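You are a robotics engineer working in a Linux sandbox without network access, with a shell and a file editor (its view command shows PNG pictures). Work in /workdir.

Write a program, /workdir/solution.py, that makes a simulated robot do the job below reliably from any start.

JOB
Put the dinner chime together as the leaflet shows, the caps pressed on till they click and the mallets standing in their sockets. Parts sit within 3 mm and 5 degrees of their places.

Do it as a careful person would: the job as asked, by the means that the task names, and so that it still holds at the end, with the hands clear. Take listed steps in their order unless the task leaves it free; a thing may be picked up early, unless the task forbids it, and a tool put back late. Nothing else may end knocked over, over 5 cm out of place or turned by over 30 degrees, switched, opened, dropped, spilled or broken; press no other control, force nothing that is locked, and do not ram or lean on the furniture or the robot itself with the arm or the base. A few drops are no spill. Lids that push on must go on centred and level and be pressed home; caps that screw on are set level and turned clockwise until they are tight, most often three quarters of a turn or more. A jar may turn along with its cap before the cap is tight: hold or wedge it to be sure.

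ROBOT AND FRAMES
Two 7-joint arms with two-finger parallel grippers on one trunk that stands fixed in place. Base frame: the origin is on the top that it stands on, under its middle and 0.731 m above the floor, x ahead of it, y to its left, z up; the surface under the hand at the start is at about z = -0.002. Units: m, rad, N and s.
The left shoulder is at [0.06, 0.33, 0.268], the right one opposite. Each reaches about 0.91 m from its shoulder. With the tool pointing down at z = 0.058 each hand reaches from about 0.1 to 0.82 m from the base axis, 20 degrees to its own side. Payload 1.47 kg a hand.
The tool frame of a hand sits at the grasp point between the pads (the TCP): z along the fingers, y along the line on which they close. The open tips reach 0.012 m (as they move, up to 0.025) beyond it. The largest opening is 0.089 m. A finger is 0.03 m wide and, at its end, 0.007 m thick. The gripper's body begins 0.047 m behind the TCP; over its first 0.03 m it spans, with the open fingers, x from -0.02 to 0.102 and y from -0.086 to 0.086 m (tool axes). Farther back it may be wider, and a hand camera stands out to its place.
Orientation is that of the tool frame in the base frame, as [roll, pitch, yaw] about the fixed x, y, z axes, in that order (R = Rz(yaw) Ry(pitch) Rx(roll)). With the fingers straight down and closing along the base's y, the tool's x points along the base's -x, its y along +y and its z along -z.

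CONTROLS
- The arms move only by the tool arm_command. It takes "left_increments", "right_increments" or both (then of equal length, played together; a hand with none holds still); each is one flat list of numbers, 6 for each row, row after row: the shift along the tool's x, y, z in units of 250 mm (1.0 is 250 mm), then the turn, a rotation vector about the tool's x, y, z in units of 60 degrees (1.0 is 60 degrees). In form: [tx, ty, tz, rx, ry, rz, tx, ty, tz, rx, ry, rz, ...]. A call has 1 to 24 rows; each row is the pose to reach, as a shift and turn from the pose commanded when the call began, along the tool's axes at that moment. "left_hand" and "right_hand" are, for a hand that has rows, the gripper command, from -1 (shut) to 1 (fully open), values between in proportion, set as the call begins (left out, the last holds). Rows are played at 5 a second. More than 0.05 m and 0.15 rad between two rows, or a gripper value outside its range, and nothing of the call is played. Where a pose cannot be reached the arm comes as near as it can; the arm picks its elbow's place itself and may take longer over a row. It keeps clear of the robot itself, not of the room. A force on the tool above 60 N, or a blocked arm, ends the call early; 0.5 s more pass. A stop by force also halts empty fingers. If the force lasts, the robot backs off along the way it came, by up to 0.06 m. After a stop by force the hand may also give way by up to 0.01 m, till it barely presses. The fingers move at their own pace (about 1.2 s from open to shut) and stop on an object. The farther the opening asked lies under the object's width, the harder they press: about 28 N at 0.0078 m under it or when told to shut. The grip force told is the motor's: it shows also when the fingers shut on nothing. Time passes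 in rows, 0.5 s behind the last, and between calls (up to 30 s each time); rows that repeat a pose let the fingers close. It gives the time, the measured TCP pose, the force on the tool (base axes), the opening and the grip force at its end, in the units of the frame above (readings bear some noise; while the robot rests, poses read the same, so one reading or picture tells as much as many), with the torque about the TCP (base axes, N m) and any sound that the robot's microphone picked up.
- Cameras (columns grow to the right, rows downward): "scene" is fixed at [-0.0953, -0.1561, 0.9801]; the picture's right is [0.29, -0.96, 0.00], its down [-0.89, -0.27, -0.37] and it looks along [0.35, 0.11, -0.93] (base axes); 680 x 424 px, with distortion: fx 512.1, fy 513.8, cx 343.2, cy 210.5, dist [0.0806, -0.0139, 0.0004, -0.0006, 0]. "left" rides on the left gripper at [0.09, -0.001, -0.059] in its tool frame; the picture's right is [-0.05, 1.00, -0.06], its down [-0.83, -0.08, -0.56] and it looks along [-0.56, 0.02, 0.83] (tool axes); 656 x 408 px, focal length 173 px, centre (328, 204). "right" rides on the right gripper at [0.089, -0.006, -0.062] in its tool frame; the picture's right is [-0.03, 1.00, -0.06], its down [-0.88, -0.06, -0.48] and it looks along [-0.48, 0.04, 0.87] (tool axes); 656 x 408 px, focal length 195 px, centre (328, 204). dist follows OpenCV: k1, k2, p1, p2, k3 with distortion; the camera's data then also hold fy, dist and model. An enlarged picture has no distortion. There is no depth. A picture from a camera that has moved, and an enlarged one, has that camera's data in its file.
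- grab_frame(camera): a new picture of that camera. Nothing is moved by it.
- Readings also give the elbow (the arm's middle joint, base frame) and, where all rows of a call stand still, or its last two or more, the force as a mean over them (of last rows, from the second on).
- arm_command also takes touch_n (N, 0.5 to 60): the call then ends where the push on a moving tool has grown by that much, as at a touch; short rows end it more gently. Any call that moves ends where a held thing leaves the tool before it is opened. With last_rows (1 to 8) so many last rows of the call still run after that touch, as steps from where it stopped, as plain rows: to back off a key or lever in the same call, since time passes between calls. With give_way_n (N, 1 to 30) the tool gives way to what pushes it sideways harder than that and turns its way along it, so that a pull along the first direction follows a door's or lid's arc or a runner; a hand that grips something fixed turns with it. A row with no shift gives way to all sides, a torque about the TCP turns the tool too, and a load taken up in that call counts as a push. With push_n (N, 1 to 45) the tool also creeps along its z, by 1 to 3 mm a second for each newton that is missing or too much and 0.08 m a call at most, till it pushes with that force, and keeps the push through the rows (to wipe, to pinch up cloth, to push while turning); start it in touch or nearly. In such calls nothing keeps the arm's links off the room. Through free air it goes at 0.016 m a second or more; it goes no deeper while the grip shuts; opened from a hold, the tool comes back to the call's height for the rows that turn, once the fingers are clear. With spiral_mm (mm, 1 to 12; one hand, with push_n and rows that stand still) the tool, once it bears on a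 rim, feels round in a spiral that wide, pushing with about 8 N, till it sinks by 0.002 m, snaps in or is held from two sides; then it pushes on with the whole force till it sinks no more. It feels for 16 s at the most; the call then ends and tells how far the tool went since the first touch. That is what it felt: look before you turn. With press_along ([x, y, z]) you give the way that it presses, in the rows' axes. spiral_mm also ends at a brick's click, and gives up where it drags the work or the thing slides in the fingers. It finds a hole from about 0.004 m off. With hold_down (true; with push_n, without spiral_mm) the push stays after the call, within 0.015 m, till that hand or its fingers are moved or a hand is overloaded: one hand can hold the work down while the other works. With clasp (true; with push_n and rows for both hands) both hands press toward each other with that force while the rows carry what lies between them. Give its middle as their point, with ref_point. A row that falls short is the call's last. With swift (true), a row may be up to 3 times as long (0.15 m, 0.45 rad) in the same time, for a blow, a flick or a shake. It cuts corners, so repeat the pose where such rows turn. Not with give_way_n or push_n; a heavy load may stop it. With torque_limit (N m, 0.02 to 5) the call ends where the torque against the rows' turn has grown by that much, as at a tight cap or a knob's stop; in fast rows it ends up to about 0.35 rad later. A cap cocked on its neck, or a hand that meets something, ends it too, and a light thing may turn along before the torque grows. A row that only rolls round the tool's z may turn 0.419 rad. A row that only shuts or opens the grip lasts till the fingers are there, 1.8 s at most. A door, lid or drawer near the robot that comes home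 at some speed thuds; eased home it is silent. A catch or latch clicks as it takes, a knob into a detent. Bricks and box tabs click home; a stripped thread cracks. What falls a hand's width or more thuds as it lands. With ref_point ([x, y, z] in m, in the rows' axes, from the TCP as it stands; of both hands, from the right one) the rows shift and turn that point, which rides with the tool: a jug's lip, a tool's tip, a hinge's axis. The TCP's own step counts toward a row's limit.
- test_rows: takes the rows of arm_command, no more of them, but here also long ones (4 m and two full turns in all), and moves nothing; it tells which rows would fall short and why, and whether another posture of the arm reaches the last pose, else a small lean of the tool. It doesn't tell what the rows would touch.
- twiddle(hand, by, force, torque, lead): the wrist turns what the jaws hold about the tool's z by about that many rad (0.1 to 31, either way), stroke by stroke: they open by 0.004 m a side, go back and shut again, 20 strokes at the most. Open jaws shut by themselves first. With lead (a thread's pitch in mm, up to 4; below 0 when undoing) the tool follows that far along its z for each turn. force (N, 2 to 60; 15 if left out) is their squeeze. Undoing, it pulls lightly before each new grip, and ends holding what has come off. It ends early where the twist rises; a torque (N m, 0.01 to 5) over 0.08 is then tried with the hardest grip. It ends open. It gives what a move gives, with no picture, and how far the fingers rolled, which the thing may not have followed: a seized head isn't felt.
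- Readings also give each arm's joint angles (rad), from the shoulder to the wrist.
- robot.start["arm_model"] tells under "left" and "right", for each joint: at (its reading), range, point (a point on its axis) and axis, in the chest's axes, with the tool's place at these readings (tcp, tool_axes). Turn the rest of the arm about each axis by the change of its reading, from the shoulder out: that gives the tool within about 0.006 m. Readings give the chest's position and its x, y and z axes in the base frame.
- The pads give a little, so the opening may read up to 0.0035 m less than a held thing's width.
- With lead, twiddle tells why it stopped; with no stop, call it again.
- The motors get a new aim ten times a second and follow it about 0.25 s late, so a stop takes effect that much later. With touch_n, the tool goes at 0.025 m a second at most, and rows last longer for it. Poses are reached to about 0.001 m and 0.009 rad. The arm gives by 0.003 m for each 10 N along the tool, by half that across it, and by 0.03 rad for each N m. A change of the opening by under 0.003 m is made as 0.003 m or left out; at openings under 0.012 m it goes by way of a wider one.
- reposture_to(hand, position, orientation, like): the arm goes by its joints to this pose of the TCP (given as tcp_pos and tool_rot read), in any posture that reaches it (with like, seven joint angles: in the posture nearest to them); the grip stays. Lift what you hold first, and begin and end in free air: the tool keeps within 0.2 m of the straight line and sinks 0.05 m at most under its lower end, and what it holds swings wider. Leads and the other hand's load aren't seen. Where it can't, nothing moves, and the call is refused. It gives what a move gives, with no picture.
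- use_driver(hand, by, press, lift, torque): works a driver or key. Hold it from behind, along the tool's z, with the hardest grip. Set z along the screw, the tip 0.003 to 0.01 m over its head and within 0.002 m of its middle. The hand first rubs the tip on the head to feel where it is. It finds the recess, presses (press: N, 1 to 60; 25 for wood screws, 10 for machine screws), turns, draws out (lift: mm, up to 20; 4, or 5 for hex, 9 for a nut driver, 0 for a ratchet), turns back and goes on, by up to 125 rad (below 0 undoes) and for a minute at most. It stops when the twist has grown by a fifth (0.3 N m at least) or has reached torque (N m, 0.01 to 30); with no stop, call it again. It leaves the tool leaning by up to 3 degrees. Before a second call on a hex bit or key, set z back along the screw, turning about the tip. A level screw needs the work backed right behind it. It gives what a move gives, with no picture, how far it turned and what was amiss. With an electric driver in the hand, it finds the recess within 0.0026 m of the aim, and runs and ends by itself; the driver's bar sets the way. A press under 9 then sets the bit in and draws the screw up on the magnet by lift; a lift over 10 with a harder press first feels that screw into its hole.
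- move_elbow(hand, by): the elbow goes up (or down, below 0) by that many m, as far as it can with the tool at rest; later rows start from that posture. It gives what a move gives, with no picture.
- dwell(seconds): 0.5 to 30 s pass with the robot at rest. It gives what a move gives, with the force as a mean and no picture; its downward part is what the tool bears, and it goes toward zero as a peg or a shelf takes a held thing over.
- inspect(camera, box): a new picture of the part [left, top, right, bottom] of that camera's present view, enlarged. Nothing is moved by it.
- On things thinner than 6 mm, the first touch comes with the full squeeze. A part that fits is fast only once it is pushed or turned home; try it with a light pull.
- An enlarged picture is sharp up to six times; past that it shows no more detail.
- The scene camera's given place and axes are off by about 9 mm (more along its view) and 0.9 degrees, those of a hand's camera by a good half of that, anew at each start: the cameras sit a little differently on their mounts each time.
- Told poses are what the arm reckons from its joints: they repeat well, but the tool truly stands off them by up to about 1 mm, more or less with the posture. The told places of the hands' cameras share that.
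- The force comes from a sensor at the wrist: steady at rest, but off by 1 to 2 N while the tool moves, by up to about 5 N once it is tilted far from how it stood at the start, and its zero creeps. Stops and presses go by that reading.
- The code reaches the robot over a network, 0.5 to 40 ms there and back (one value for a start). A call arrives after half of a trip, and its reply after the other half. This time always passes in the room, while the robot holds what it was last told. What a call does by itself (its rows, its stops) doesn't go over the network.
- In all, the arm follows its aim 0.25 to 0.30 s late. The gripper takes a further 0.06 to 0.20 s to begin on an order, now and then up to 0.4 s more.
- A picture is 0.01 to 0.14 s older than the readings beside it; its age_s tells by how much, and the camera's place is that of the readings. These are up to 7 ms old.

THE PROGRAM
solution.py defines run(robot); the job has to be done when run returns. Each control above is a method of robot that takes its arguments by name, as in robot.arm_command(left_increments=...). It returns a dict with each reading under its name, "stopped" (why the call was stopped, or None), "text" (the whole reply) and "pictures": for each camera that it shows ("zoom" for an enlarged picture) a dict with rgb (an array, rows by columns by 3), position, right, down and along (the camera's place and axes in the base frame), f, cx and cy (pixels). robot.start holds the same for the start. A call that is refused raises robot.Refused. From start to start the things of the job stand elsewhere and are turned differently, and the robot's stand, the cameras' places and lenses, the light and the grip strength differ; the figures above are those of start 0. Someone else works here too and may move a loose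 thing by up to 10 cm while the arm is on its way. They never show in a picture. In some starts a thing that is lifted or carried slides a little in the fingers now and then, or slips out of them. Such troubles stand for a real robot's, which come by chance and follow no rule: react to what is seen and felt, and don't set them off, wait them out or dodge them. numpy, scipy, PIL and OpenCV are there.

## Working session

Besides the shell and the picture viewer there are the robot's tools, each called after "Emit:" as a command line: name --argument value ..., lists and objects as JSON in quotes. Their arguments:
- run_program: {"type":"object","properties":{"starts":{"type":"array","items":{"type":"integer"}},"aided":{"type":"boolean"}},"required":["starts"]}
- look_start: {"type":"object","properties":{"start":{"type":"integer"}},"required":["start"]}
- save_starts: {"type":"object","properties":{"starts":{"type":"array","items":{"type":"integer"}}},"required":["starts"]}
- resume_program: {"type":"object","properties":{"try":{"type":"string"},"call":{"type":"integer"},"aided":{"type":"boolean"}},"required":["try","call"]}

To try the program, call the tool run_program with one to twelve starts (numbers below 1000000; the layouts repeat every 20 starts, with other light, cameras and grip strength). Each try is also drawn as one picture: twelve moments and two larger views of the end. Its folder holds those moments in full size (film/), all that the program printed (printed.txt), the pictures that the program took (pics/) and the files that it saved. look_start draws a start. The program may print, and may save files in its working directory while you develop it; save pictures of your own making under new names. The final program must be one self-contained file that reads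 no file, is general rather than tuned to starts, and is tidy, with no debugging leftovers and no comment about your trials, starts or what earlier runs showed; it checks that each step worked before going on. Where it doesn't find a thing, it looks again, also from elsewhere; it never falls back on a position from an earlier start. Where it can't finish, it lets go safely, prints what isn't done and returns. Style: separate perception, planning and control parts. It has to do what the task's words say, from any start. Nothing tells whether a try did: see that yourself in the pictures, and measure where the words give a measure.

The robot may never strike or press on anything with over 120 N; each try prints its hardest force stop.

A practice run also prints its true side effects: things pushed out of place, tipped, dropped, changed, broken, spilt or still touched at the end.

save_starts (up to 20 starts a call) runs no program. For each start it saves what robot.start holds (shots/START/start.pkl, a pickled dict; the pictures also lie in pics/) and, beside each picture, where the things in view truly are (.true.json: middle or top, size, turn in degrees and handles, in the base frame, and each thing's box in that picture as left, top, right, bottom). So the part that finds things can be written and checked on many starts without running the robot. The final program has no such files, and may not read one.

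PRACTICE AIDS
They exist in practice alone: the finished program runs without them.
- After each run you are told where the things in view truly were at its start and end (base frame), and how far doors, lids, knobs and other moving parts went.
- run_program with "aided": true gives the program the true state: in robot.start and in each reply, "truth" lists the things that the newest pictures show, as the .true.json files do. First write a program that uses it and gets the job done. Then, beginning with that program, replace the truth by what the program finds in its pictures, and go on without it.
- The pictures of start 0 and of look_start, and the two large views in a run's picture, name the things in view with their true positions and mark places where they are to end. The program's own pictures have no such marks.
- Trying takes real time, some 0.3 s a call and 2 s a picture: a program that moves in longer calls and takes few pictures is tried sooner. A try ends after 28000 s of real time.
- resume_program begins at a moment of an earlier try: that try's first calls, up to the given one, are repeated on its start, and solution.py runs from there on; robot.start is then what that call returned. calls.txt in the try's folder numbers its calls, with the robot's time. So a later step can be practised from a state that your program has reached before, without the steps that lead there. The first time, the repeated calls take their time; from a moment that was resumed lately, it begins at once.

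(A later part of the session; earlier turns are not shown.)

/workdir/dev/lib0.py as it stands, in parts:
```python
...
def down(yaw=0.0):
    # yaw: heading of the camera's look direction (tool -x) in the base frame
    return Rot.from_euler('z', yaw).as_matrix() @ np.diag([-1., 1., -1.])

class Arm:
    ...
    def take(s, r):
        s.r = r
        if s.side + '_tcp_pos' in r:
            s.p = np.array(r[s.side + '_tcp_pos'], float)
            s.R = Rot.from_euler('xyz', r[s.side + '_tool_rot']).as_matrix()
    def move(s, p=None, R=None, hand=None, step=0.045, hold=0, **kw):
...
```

View /workdir/dev/a.png

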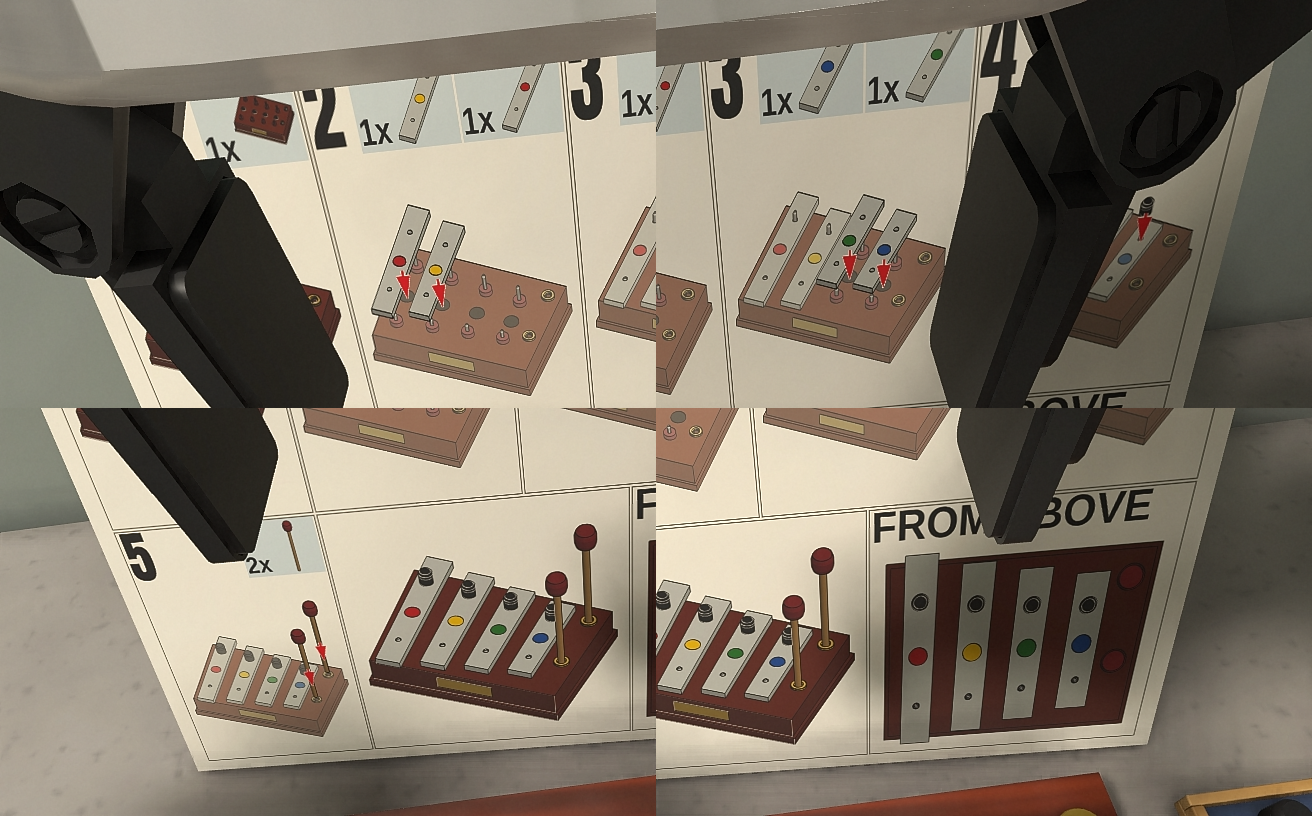

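View /workdir/dev/b.png

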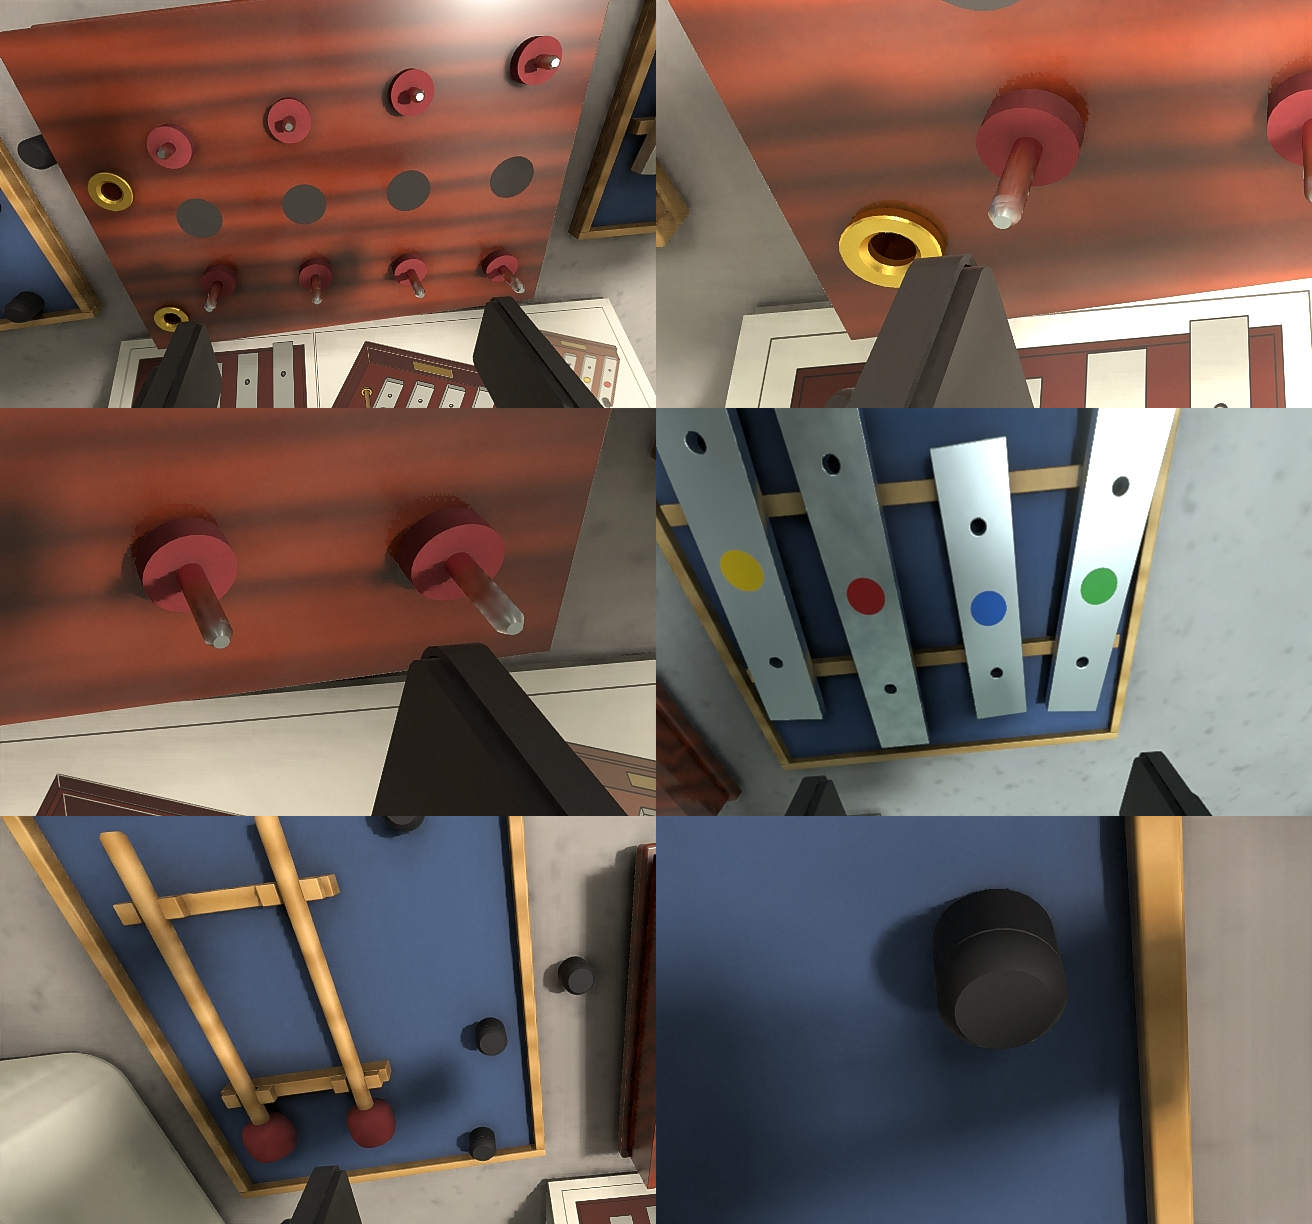

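```bash
cd /workdir && python3 -c "
import json,os,pickle,numpy as np
for s in range(20):
    if not os.path.exists(f'shots/{s}/start.pkl'): continue
    T={}
    for c in ['scene','left','right']:
        for t in json.load(open(f'shots/{s}/pics/000_{c}.true.json'))['things']:
            T[(t['name'])]=t
    d=pickle.load(open(f'shots/{s}/start.pkl','rb'))
    print(s,d['left_tcp_pos'],d['right_tcp_pos'],d['arm_model']['left']['point'][0],d['chest position'],d['pictures']['scene']['position'],d['left_joint angles'][-1],d['right_joint angles'][-1], d['pictures']['left']['rgb'].shape, 'dist' in d['pictures']['left'])
    for n in ('clothes basket','mallet tray','bar tray'):
        if n in T: print('     ',n,T[n]['centre'],T[n]['size'],T[n]['yaw'],end='')
    print()
" | cut -c1-250
```

```text
0 [0.3831, 0.0824, 0.3392] [0.3924, -0.2451, 0.3212] [0.06, 0.33, 0.0] [0.0001, -0.0, 0.2677] [-0.0953 -0.1561  0.9801] -2.449 -2.538 (408, 656, 3) False
      clothes basket [0.459, -0.502, 0.037] [0.256, 0.218, 0.078] -176.0      mallet tray [0.313, -0.283, 0.008] [0.187, 0.217, 0.021] -85.0      bar tray [0.262, 0.257, 0.004] [0.227, 0.227, 0.012] -88.0
1 [0.4349, 0.1568, 0.2933] [0.4044, -0.225, 0.2819] [0.06, 0.33, 0.0] [0.0, 0.0001, 0.2679] [0.0792 0.8781 0.4959] -2.632 -2.534 (408, 656, 3) False
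      clothes basket [0.507, -0.534, 0.039] [0.311, 0.231, 0.082] 178.0      mallet tray [0.396, -0.277, 0.008] [0.188, 0.248, 0.021] -91.0      bar tray [0.382, 0.33, 0.005] [0.228, 0.228, 0.014] -87.0
2 [0.433, 0.1625, 0.2861] [0.3782, -0.1035, 0.3012] [0.06, 0.33, 0.0] [0.0001, -0.0001, 0.2679] [0.0602 0.1018 1.0295] -2.634 -2.463 (408, 656, 3) False
      mallet tray [0.358, -0.219, 0.002] [0.179, 0.224, 0.02] -81.0      bar tray [0.321, 0.329, -0.001] [0.214, 0.214, 0.013] -88.0
3 [0.3483, 0.1786, 0.3274] [0.3844, -0.0761, 0.3546] [0.06, 0.33, 0.0] [-0.0, 0.0002, 0.2679] [ 0.0694 -0.6891  0.4979] -2.496 -2.461 (408, 656, 3) False
      mallet tray [0.354, -0.205, 0.005] [0.187, 0.241, 0.021] -92.0      bar tray [0.357, 0.348, 0.002] [0.256, 0.256, 0.015] -98.0
4 [0.3599, 0.1539, 0.3571] [0.3942, -0.2426, 0.2725] [0.06, 0.33, 0.0] [-0.0, -0.0001, 0.268] [ 0.0388 -0.1455  1.008 ] -2.412 -2.531 (408, 656, 3) False
      clothes basket [0.455, -0.455, 0.034] [0.271, 0.186, 0.069] -178.0      mallet tray [0.324, -0.257, 0.01] [0.174, 0.198, 0.019] -91.0      bar tray [0.318, 0.267, 0.007] [0.213, 0.213, 0.013] -85.0
5 [0.3814, 0.0882, 0.3307] [0.4847, -0.4275, 0.2729] [0.06, 0.33, 0.0] [0.0, 0.0001, 0.2681] [-0.0335 -0.1365  1.0651] -2.463 2.78 (408, 656, 3) False
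      clothes basket [0.455, -0.489, 0.028] [0.273, 0.208, 0.076] -176.0      mallet tray [0.322, -0.285, 0.0] [0.174, 0.202, 0.019] -86.0      bar tray [0.297, 0.24, -0.004] [0.214, 0.214, 0.012] -77.0
6 [0.46, -0.0484, 0.2568] [0.4216, -0.4964, 0.2973] [0.06, 0.33, 0.0] [0.0, 0.0, 0.2681] [-0.0967  0.0948  1.0173] -2.323 2.545 (408, 656, 3) False
      clothes basket [0.371, -0.642, 0.034] [0.291, 0.213, 0.085] 176.0      mallet tray [0.251, -0.394, 0.002] [0.189, 0.245, 0.021] -94.0      bar tray [0.309, 0.202, -0.001] [0.23, 0.23, 0.014] -102.0
7 [0.3742, 0.1159, 0.3409] [0.4659, -0.21, 0.2541] [0.06, 0.33, 0.0] [0.0001, 0.0, 0.268] [-0.0692 -0.0729  0.976 ] -2.466 -2.405 (408, 656, 3) False
      clothes basket [0.388, -0.472, 0.031] [0.271, 0.215, 0.076] -180.0      mallet tray [0.267, -0.256, 0.003] [0.18, 0.232, 0.02] -90.0      bar tray [0.267, 0.276, -0.001] [0.227, 0.227, 0.013] -87.0
8 [0.381, 0.0922, 0.3393] [0.3438, -0.1873, 0.3616] [0.06, 0.33, 0.0] [0.0001, 0.0, 0.2679] [-0.0536  0.0145  1.0038] -2.459 -2.423 (408, 656, 3) False
      mallet tray [0.357, -0.276, 0.01] [0.179, 0.217, 0.02] 5.0      bar tray [0.297, 0.251, 0.006] [0.223, 0.223, 0.012] -92.0
9 [0.3711, 0.1238, 0.301] [0.3896, -0.2501, 0.3435] [0.06, 0.33, 0.0] [-0.0, 0.0, 0.2678] [-0.0512  0.0081  1.0258] -2.508 -2.543 (408, 656, 3) False
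      clothes basket [0.463, -0.502, 0.034] [0.249, 0.214, 0.078] -176.0      mallet tray [0.333, -0.296, 0.005] [0.184, 0.203, 0.02] -89.0      bar tray [0.289, 0.239, 0.001] [0.231, 0.231, 0.012] -92.0
10 [0.3873, 0.0572, 0.2889] [0.44, -0.3438, 0.2622] [0.06, 0.33, 0.0] [0.0, -0.0001, 0.268] [ 0.0311 -0.2247  1.0173] -2.461 -2.543 (408, 656, 3) False
      clothes basket [0.48, -0.595, 0.037] [0.286, 0.235, 0.086] 177.0      mallet tray [0.35, -0.335, 0.005] [0.207, 0.231, 0.023] -91.0      bar tray [0.401, 0.239, 0.001] [0.263, 0.263, 0.015] -90.0
11 [0.364, 0.1439, 0.3303] [0.4077, -0.2187, 0.3076] [0.06, 0.33, 0.0] [0.0, 0.0001, 0.2681] [-0.0029 -0.0548  1.0226] -2.52 -2.539 (408, 656, 3) False
      clothes basket [0.426, -0.422, 0.039] [0.269, 0.195, 0.078] -177.0      mallet tray [0.297, -0.232, 0.01] [0.191, 0.206, 0.021] -87.0      bar tray [0.259, 0.308, 0.007] [0.197, 0.197, 0.014] -83.0
12 [0.4171, 0.2007, 0.2918] [0.4474, -0.1186, 0.2707] [0.06, 0.33, 0.0] [0.0002, 0.0001, 0.268] [ 0.1085 -0.612   0.6939] -2.655 -2.627 (408, 656, 3) False
      clothes basket [0.476, -0.422, 0.034] [0.249, 0.193, 0.078] -179.0      mallet tray [0.351, -0.213, 0.006] [0.188, 0.226, 0.021] -90.0      bar tray [0.355, 0.33, 0.003] [0.226, 0.226, 0.014] -96.0
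13 [0.4202, 0.1938, 0.2735] [0.436, -0.1551, 0.2562] [0.06, 0.33, 0.0] [0.0001, -0.0, 0.2679] [-0.0106  0.1692  1.0213] -2.496 -2.562 (408, 656, 3) False
      clothes basket [0.388, -0.463, 0.036] [0.261, 0.213, 0.076] 173.0      mallet tray [0.297, -0.239, 0.007] [0.176, 0.201, 0.02] -95.0      bar tray [0.381, 0.291, 0.005] [0.21, 0.21, 0.014] -103.0
14 [0.3878, 0.0552, 0.3291] [0.3763, -0.2684, 0.3093] [0.06, 0.33, 0.0] [-0.0002, 0.0003, 0.2679] [-0.0406 -0.1     1.0366] -2.457 -2.534 (408, 656, 3) False
      mallet tray [0.351, -0.392, 0.004] [0.189, 0.232, 0.021] -97.0      bar tray [0.412, 0.236, 0.001] [0.236, 0.236, 0.016] -101.0
15 [0.46, 0.0485, 0.2295] [0.3601, -0.2907, 0.3296] [0.06, 0.33, 0.0] [0.0, 0.0002, 0.268] [ 0.0203 -0.1158  0.9937] -2.515 -2.539 (408, 656, 3) False
      clothes basket [0.432, -0.544, 0.034] [0.287, 0.196, 0.074] -175.0      mallet tray [0.304, -0.335, 0.007] [0.179, 0.206, 0.02] -84.0      bar tray [0.254, 0.211, 0.004] [0.211, 0.211, 0.013] -85.0
16 [0.3802, 0.2637, 0.3132] [0.4448, -0.1272, 0.2863] [0.06, 0.33, 0.0] [-0.0, 0.0, 0.268] [-0.01    0.1585  1.038 ] -2.484 -2.62 (408, 656, 3) False
      clothes basket [0.35, -0.438, 0.035] [0.256, 0.193, 0.073] 177.0      mallet tray [0.254, -0.201, 0.008] [0.178, 0.215, 0.02] -104.0      bar tray [0.27, 0.342, 0.005] [0.23, 0.23, 0.013] -92.0
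18 [0.3825, 0.0853, 0.3047] [0.4315, -0.2445, 0.2961] [0.06, 0.33, 0.0] [0.0001, -0.0, 0.268] [-0.0518  0.0573  1.0403] -2.468 -2.388 (408, 656, 3) False
      clothes basket [0.552, -0.565, 0.034] [0.304, 0.244, 0.087] -175.0      mallet tray [0.39, -0.329, 0.003] [0.212, 0.253, 0.023] 5.0      bar tray [0.348, 0.263, -0.002] [0.225, 0.225, 0.014] -96.0
19 [0.3895, 0.0456, 0.2959] [0.387, -0.3375, 0.33] [0.06, 0.33, 0.0] [0.0, -0.0002, 0.268] [ 0.0235 -0.1451  1.0402] -2.443 -2.48 (408, 656, 3) False
      mallet tray [0.347, -0.386, 0.001] [0.2, 0.253, 0.022] -4.0      bar tray [0.411, 0.225, -0.002] [0.245, 0.245, 0.016] -90.0
```

View /workdir/runs/003_start0/film.png

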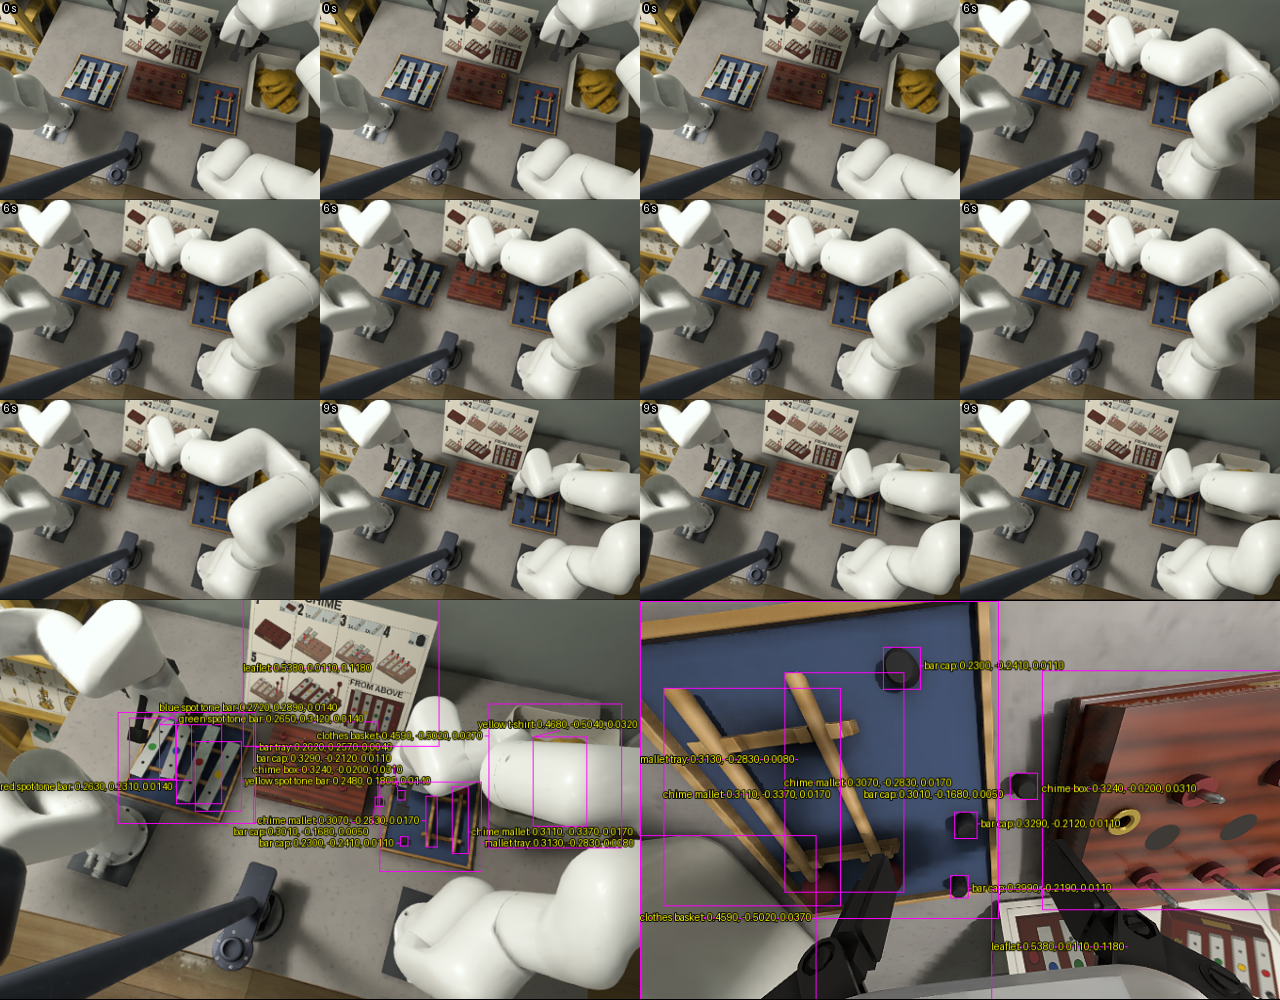

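```bash
cd /workdir && cat >> dev/lib0.py <<'EOF'

def tilt(yaw, t):
    # t>0: fingers point toward the camera's side (the camera goes up)
    return down(yaw) @ Rot.from_euler('y', t).as_matrix()

class Rec:
    def __init__(s, robot, arms):
        s.robot, s.arms, s.log = robot, arms, []
        s.mount = {}
        for a in arms.values():
            pic = robot.start['pictures'][a.side]
            Rc = np.c_[pic['right'], pic['down'], pic['along']]
            s.mount[a.side] = (a.R.T @ Rc, a.R.T @ (pic['position'] - a.p), pic['f'])
    def shot(s, side, P=None, k=1, tag=''):
        a = s.arms[side]
        if P is None:
            r = s.robot.grab_frame(camera=side); pic = r['pictures'][side]
        else:
            Rm, tm, f = s.mount[side]
            q = Rm.T @ (a.R.T @ (np.array(P) - a.p) - tm)
            u = 328 + f * q[0] / q[2]; v = 204 + f * q[1] / q[2]
            u = np.clip(u, 328 / k, 656 - 328 / k); v = np.clip(v, 204 / k, 408 - 204 / k)
            r = s.robot.inspect(camera=side, box=[int(u - 328 / k), int(v - 204 / k), int(u + 328 / k), int(v + 204 / k)])
            pic = r['pictures']['zoom']
        s.log.append(dict(tag=tag, side=side, pic=pic, read={x: {k: v for k, v in b.r.items() if k.startswith(x)} for x, b in s.arms.items()}, truth=r.get('truth')))
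    def save(s, name='rec.pkl'):
        pickle.dump(dict(log=s.log, mount=s.mount, truth=s.robot.start.get('truth')), open(name, 'wb'))
EOF
cat dev/lib0.py > solution.py; cat >> solution.py <<'EOF'

def run(robot):
    L, Rr = Arm(robot, 'left'), Arm(robot, 'right')
    rec = Rec(robot, dict(left=L, right=Rr))
    T = robot.start['truth']
    def get(n): return [t for t in T if t['name'] == n]
    box = get('chime box')[0]
    c = np.array(box['centre']); c[2] = 0.04
    def go(a, p, R, **kw):
        r = a.move(p, R, hold=3, **kw)
        print(a.side, np.round(p, 3), 'err', np.round((a.p - p) * 1000, 1), np.round(Rot.from_matrix(R.T @ a.R).as_rotvec(), 4), r['stopped'], r[a.side + '_joint angles'], [k + ':' + str(v) for k, v in r.items() if ' ' in k and 'chest' not in k and 'joint ang' not in k])
    d = np.radians
    go(L, [0.3, 0.3, 0.3], down(0))
    for a, sg in ((Rr, -1), (L, 1)):
        for h, z, t in ((0, 0.16, 0), (60, 0.16, 0), (120, 0.16, 0), (180, 0.2, 0), (90, 0.2, 30), (90, 0.2, -20), (45, 0.25, 0), (10, 0.12, 0)):
            go(a, [c[0], c[1], z], tilt(d(sg * h), d(t)))
            rec.shot(a.side, c, 1.9 if z > 0.15 else 1.5, 'cal')
        go(a, [0.32, sg * 0.3, 0.3], down(0))
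    # look at one another
    go(Rr, [0.36, -0.1, 0.3], down(0))
    go(L, [0.36, 0.1, 0.42], tilt(d(-60), d(-50)))
    for w in (1, -0.1, -1):
        go(Rr, [0.36, -0.1, 0.3], down(d(-90)), hand=w); robot.dwell(seconds=1.5); Rr.take(robot.dwell(seconds=0.5))
        rec.shot('left', [0.36, -0.1, 0.38], 1.3, 'grip')
        rec.shot('right', Rr.p, 2, 'fing')
    go(Rr, [0.36, -0.1, 0.3], down(0))
    rec.shot('left', [0.36, -0.1, 0.38], 1.3, 'grip')
    rec.shot('left')
    go(Rr, [0.4, -0.2, 0.25], tilt(d(-200), d(-30)), hand=1)
    rec.shot('right')
    rec.save()
EOF
```

```text
(no output)
```

Emit:
run_program --starts '[0]' --aided true

```text
start 0: the program ran to its end; ended at 81 s after 57 calls; force stops 0; side effects: none; picture: runs/004_start0/film.png
truly, at the start (base frame, m): chime box middle [0.324, -0.02, 0.031], turned -86.0 degrees; red spot tone bar middle [0.263, 0.231, 0.014], turned 92.0 degrees; yellow spot tone bar middle [0.248, 0.18, 0.014], turned 87.0 degrees; green spot tone bar middle [0.265, 0.342, 0.014], turned 86.0 degrees; blue spot tone bar middle [0.272, 0.289, 0.014], turned -85.0 degrees; chime mallet middle [0.307, -0.283, 0.017], turned -85.0 degrees; chime mallet middle [0.311, -0.337, 0.017], turned -85.0 degrees; bar cap middle [0.301, -0.168, 0.005], turned -82.0 degrees; bar cap middle [0.23, -0.241, 0.011], turned 49.0 degrees; bar cap middle [0.329, -0.212, 0.011], turned -113.0 degrees; bar cap middle [0.399, -0.219, 0.011], turned 154.0 degrees; leaflet middle [0.538, 0.011, 0.118], turned -89.0 degrees; mallet tray middle [0.313, -0.283, 0.008], turned -85.0 degrees; yellow t-shirt middle [0.468, -0.504, 0.032], its own corners (two of the hem, then the upper outer ends) [[0.459, -0.429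, 0.003], [0.471, -0.497, 0.003], [0.378, -0.557, 0.003], [0.538, -0.447, 0.003]], the middle of its top edge [0.452, -0.586, 0.006], 21% lying open; bar tray middle [0.262, 0.257, 0.004], turned -88.0 degrees; clothes basket middle [0.459, -0.502, 0.037], turned -176.0 degrees
truly, at the end (base frame, m): chime box middle [0.324, -0.02, 0.031], turned -86.0 degrees; red spot tone bar middle [0.263, 0.231, 0.014], turned 92.0 degrees; yellow spot tone bar middle [0.248, 0.18, 0.014], turned 87.0 degrees; green spot tone bar middle [0.265, 0.342, 0.014], turned 86.0 degrees; blue spot tone bar middle [0.272, 0.289, 0.014], turned -85.0 degrees; chime mallet middle [0.307, -0.283, 0.017], turned -85.0 degrees; chime mallet middle [0.311, -0.337, 0.017], turned -85.0 degrees; bar cap middle [0.301, -0.168, 0.005], turned -82.0 degrees; bar cap middle [0.23, -0.241, 0.011], turned 49.0 degrees; bar cap middle [0.329, -0.212, 0.011], turned -113.0 degrees; bar cap middle [0.399, -0.219, 0.011], turned 154.0 degrees; leaflet middle [0.538, 0.011, 0.118], turned -89.0 degrees; mallet tray middle [0.313, -0.283, 0.008], turned -85.0 degrees; yellow t-shirt middle [0.468, -0.504, 0.032], its own corners (two of the hem, then the upper outer ends) [[0.459, -0.429, 0.003], [0.471, -0.497, 0.003], [0.378, -0.557, 0.003], [0.538, -0.447, 0.003]], the middle of its top edge [0.452, -0.586, 0.006], 21% lying open; clothes basket middle [0.459, -0.502, 0.037], turned -176.0 degrees
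 0.003  -0.0011] None [1.094, 0.054, -0.171, 2.314, 0.017, 0.777, -2.054] ['left_mean force:[0.35, -0.4, -0.23]', 'right_mean force:[0.22, -0.17, 0.34]', "left joints allow a turn about the tool's z of:[0.873, -5.061]"]
left [0.32 0.3  0.3 ] err [-0.4  0.1 -0.8] [ 0.0036 -0.002  -0.0016] None [0.84, -0.897, -0.476, 2.452, -0.365, 1.527, -2.597] ['left_mean force:[0.18, -0.02, 0.31]', 'right_mean force:[0.25, -0.22, 0.36]', "left joints allow a turn about the tool's z of:[1.745, -6.283]"]
right [ 0.36 -0.1   0.3 ] err [-0.6  0.3 -0.4] [0.0036 0.     0.0016] None [1.513, -0.469, -0.7, 2.166, -0.305, 1.36, -2.203] ['left_mean force:[0.25, -0.42, 0.07]', 'right_mean force:[0.19, 0.26, 0.22]', "right joints allow a turn about the tool's z of:[5.585, -1.745]"]
left [0.36 0.1  0.42] err [0.2 0.4 0. ] [-0.0003 -0.0043  0.0003] None [1.606, -1.299, -0.674, 2.522, -0.834, 0.929, -2.925] ['left_mean force:[0.32, -0.47, 0.19]', 'right_mean force:[0.0, -0.37, 0.24]', "left joints allow a turn about the tool's z of:[0.349, -6.283]"]
right [ 0.36 -0.1   0.3 ] err [-0.5  0.5 -0.1] [ 0.0036 -0.     -0.0022] None [1.215, -0.387, -0.469, 2.171, -0.175, 1.326, -0.756] ['left_mean force:[0.14, -0.33, 0.09]', 'right_mean force:[0.0, -0.3, 0.26]', "right joints allow a turn about the tool's z of:[4.014, -3.316]"]
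right [ 0.36 -0.1   0.3 ] err [-0.5  0.5  0. ] [ 0.0036 -0.     -0.0022] None [1.215, -0.387, -0.471, 2.171, -0.175, 1.326, -0.756] ['left_mean force:[0.12, -0.31, 0.08]', 'right_mean force:[0.01, -0.37, 0.2]', "right joints allow a turn about the tool's z of:[4.014, -3.316]"]
right [ 0.36 -0.1   0.3 ] err [-0.5  0.5  0. ] [ 0.0036 -0.     -0.0022] None [1.215, -0.387, -0.471, 2.171, -0.175, 1.326, -0.756] ['left_mean force:[0.12, -0.33, 0.12]', 'right_mean force:[0.01, -0.35, 0.24]', "right joints allow a turn about the tool's z of:[4.014, -3.316]"]
right [ 0.36 -0.1   0.3 ] err [ 0.2  0.2 -0.4] [ 0.0016 -0.002   0.0016] None [1.515, -0.471, -0.702, 2.168, -0.307, 1.356, -2.203] ['left_mean force:[0.16, -0.35, 0.11]', 'right_mean force:[-0.06, -0.21, 0.26]', "right joints allow a turn about the tool's z of:[5.585, -1.745]"]
right [ 0.4  -0.2   0.25] err [-18.5  44.   22.8] [0.3113 0.0569 1.1667] None [2.618, -2.021, -0.578, 2.094, -1.176, 2.335, -3.061] ['right hand out of reach, approached as far as the arm can:row 13 (row 13: joint 2, 7 at its end (1 is at the shoulder); short by 0.008 m and 0.14 rad)', "right joints allow a turn about the tool's z of:[6.283, 0.0]"]
```

```bash
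cd /workdir && cut -c1-150 runs/004_start0/printed.txt | head -20; python3 - <<'EOF'
import pickle, cv2, numpy as np
d=pickle.load(open('runs/004_start0/rec.pkl','rb'))
ims=[e['pic']['rgb'][:,:,::-1] for e in d['log'] if e['tag']!='cal']
print(len(ims))
ims=[cv2.resize(i,None,fx=0.75,fy=0.75,interpolation=cv2.INTER_AREA) for i in ims]
cv2.imwrite('dev/a.png',np.vstack([np.hstack(ims[k:k+3]) for k in range(0,9,3)]))
ims=[cv2.resize(e['pic']['rgb'][:,:,::-1],None,fx=0.55,fy=0.55,interpolation=cv2.INTER_AREA) for e in d['log'] if e['tag']=='cal']
cv2.imwrite('dev/b.png',np.vstack([np.hstack(ims[k:k+4]) for k in range(0,16,4)]))
EOF
```

```text
left [0.3 0.3 0.3] err [ 0.1  0.5 -0.3] [-0.0006  0.     -0.0016] None [0.649, -0.906, -0.339, 2.496, -0.265, 1.524, -2.691] ['left_mean force:[-0.1, 
right [ 0.324 -0.02   0.16 ] err [-0.3  0.2 -0.6] [0.0004 0.     0.0006] None [1.34, -0.131, -0.466, 2.379, -0.075, 0.881, -2.217] ['left_mean force:[
right [ 0.324 -0.02   0.16 ] err [-0.3 -0.1 -0.5] [ 0.0016 -0.     -0.0036] None [1.234, -0.126, -0.361, 2.379, -0.058, 0.881, -1.187] ['left_mean for
right [ 0.324 -0.02   0.16 ] err [-0.1 -0.2 -0.6] [ 0.0016 -0.     -0.0018] None [1.133, -0.12, -0.265, 2.379, -0.038, 0.881, -0.155] ['left_mean forc
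right [ 0.324 -0.02   0.2  ] err [-0.3  0.2 -0.5] [-0.0006  0.002  -0.004 ] None [1.119, -0.182, -0.241, 2.316, -0.052, 1.002, 0.906] ['left_mean forc
right [ 0.324 -0.02   0.2  ] err [-0.3  0.6 -1. ] [-0.003   0.0024 -0.001 ] None [1.548, -0.557, -0.831, 2.67, -0.038, 0.499, -0.817] ['left_mean forc
right [ 0.324 -0.02   0.2  ] err [-0.6  0.7 -0.6] [ 0.0022 -0.0019  0.0017] None [1.534, 0.061, -0.571, 2.044, -0.169, 1.342, -0.545] ['left_mean forc
right [ 0.324 -0.02   0.25 ] err [-0.5  0.1 -0.7] [ 0.0036 -0.002  -0.0008] None [1.597, -0.283, -0.665, 2.206, -0.19, 1.173, -1.328] ['left_mean forc
right [ 0.324 -0.02   0.12 ] err [-0.2 -0.8 -0.3] [ 0.0016 -0.002   0.0001] None [1.658, -0.063, -0.792, 2.431, -0.068, 0.756, -2.051] ['left_mean for
right [ 0.32 -0.3   0.3 ] err [-0.1  0.3  0.3] [0.0036 0.     0.0016] None [1.173, -1.054, -0.63, 2.423, -0.541, 1.663, -2.368] ['left_mean force:[0.1
left [ 0.324 -0.02   0.16 ] err [ 0.  -0.2  0. ] [-0.0006  0.     -0.0016] None [0.944, -0.017, -0.019, 2.267, 0.0, 0.89, -2.215] ['left_mean force:[0
left [ 0.324 -0.02   0.16 ] err [-0.2 -0.2 -0.1] [-0.0006  0.     -0.0024] None [0.915, -0.016, 0.01, 2.267, 0.0, 0.89, -1.168] ['left_mean force:[0.2
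left [ 0.324 -0.02   0.16 ] err [-0.2 -0.2 -0.3] [-0.0006 -0.002   0.0018] None [0.885, -0.016, 0.04, 2.267, 0.0, 0.892, -0.124] ['left_mean force:[0.
left [ 0.324 -0.02   0.2  ] err [0.3 0.  0.1] [-0.0016  0.002   0.002 ] None [0.843, -0.073, 0.08, 2.208, 0.007, 1.004, 0.916] ['left_mean force:[0.31
left [ 0.324 -0.02   0.2  ] err [-0.4  0.1 -0.4] [ 0.0025  0.0004 -0.0016] None [1.248, -0.311, -0.415, 2.573, 0.469, 0.506, -1.117] ['left_mean force
left [ 0.324 -0.02   0.2  ] err [-0.3  0.1  0.3] [0.     0.0001 0.0011] None [1.166, 0.157, -0.155, 1.911, -0.162, 1.377, -0.508] ['left_mean force:[0
left [ 0.324 -0.02   0.25 ] err [0.3 0.  0. ] [ 0.0016 -0.004  -0.0002] None [1.105, -0.119, -0.171, 2.107, -0.026, 1.152, -1.41] ['left_mean force:[0
left [ 0.324 -0.02   0.12 ] err [-0.2  0.   0. ] [-0.0016  0.003  -0.0011] None [1.094, 0.054, -0.171, 2.314, 0.017, 0.777, -2.054] ['left_mean force:
left [0.32 0.3  0.3 ] err [-0.4  0.1 -0.8] [ 0.0036 -0.002  -0.0016] None [0.84, -0.897, -0.476, 2.452, -0.365, 1.527, -2.597] ['left_mean force:[0.18
right [ 0.36 -0.1   0.3 ] err [-0.6  0.3 -0.4] [0.0036 0.     0.0016] None [1.513, -0.469, -0.7, 2.166, -0.305, 1.36, -2.203] ['left_mean force:[0.25,
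9
```

View /workdir/dev/a.png

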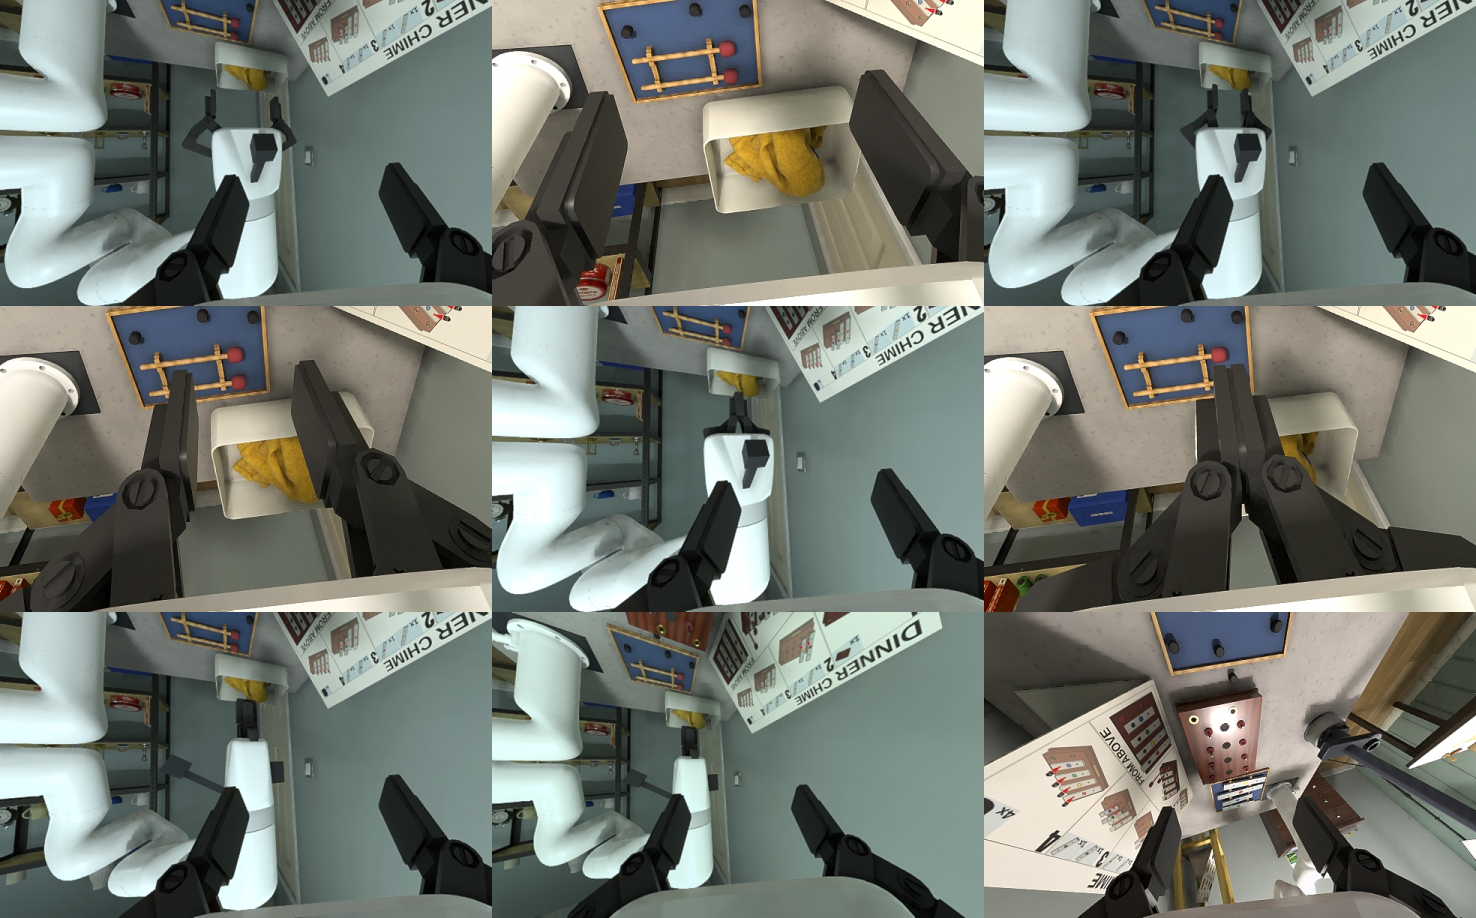

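View /workdir/dev/b.png

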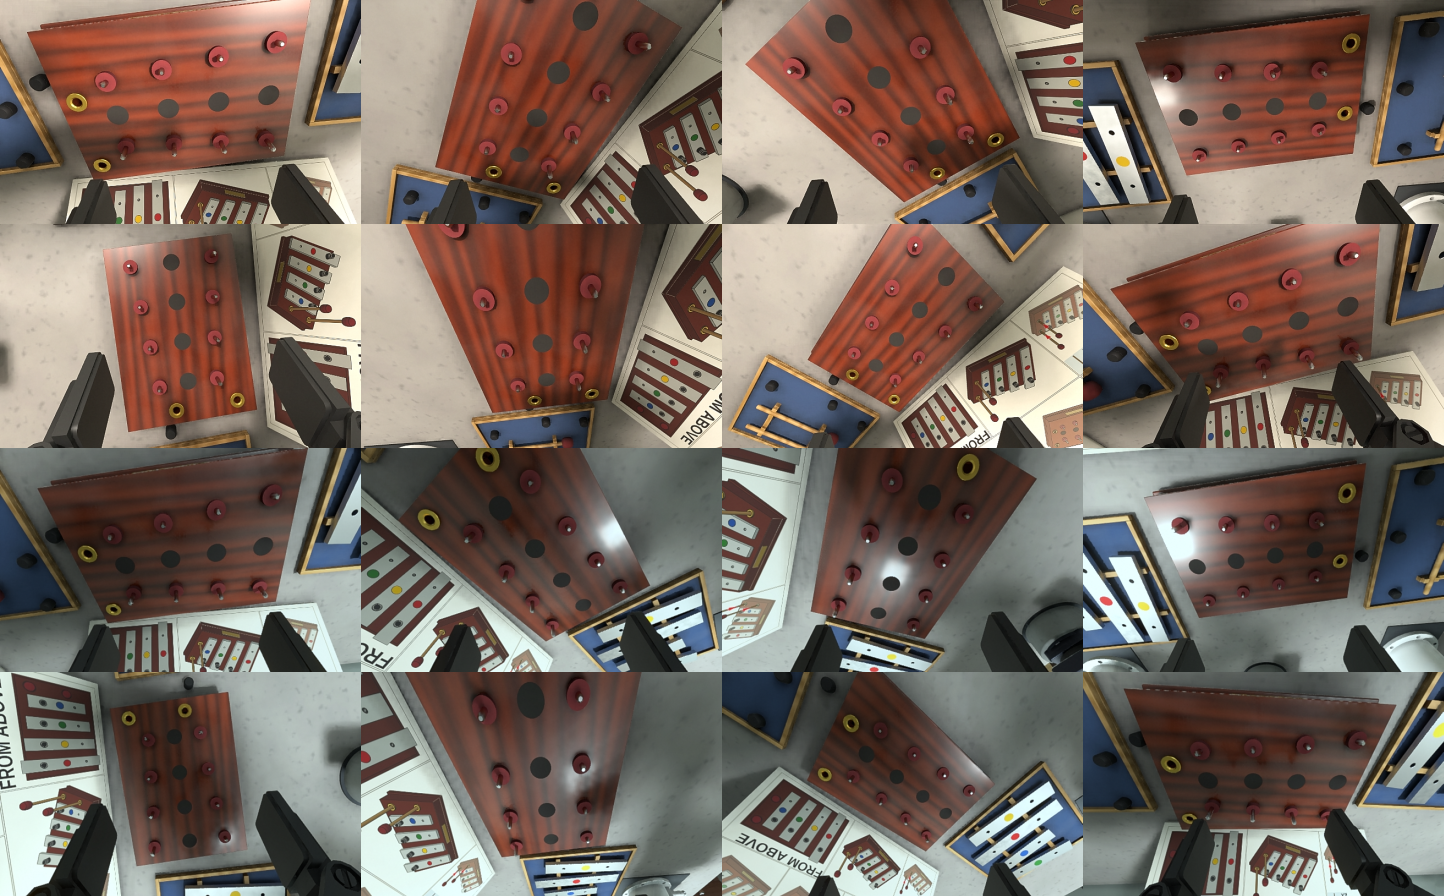

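```bash
cd /workdir && cat > dev/geo.py <<'EOF'
import numpy as np, cv2, pickle
from scipy.spatial.transform import Rotation as Rot
from scipy.optimize import least_squares
from scipy.ndimage import map_coordinates, gaussian_filter1d
class V:
    def __init__(s, pic, d=None):
        s.rgb=pic['rgb']; s.img=pic['rgb'].astype(np.float32)
        U,_,Wt=np.linalg.svd(np.c_[pic['right'],pic['down'],pic['along']]); s.R0=U@Wt
        s.p0=np.array(pic['position']); s.f=pic['f']; s.c=np.array([pic['cx'],pic['cy']])-0.5
        s.set(np.zeros(6) if d is None else d)
    def set(s,d):
        s.R=s.R0@Rot.from_rotvec(d[3:6]).as_matrix(); s.p=s.p0+s.R0@d[:3]
    def proj(s,P):
        q=(np.asarray(P)-s.p)@s.R
        return s.c+s.f*q[...,:2]/q[...,2:]
    def ray(s,uv):
        uv=np.asarray(uv,float); d=np.concatenate([(uv-s.c)/s.f,np.ones(uv.shape[:-1]+(1,))],-1)@s.R.T
        return d/np.linalg.norm(d,axis=-1,keepdims=True)
    def onz(s,uv,z):
        d=s.ray(uv); return s.p+d*((z-s.p[2])/d[...,2:])
    def ortho(s,c,yaw,z,hw,hh,res):
        x,y=np.meshgrid(np.arange(-hw,hw,res),np.arange(hh,-hh,-res))
        P=np.stack([c[0]+x*np.cos(yaw)-y*np.sin(yaw),c[1]+x*np.sin(yaw)+y*np.cos(yaw),x*0+z],-1)
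        uv=s.proj(P).astype(np.float32)
        return cv2.remap(s.rgb,uv[...,0],uv[...,1],cv2.INTER_CUBIC)
EOF
cd dev && python3 - <<'EOF'
from geo import *
d=pickle.load(open('../runs/004_start0/rec.pkl','rb'))
L=[e for e in d['log'] if e['tag']=='cal']
# SIFT bundle for the mounts
for side in ('right','left'):
    vs=[V(e['pic']) for e in L if e['side']==side]
    obs=[]
    for i,v in enumerate(vs):
        res=0.0004
        o=v.ortho([0.324,-0.02],np.radians(-86),0.036,0.14,0.11,res).astype(np.float32)
        r,g,b=o[...,0],o[...,1],o[...,2]
        if i in(0,4): cv2.imwrite(f'o_{side}{i}.png',o[:,:,::-1])
ims=[cv2.imread(f'o_{s}{i}.png') for s in('right','left') for i in (0,4)]
cv2.imwrite('a.png',np.vstack([np.hstack(ims[:2]),np.hstack(ims[2:])]))
EOF
```

```text
[ WARN:0@0.488] global loadsave.cpp:1063 imwrite_ Unsupported depth image for selected encoder is fallbacked to CV_8U.
```

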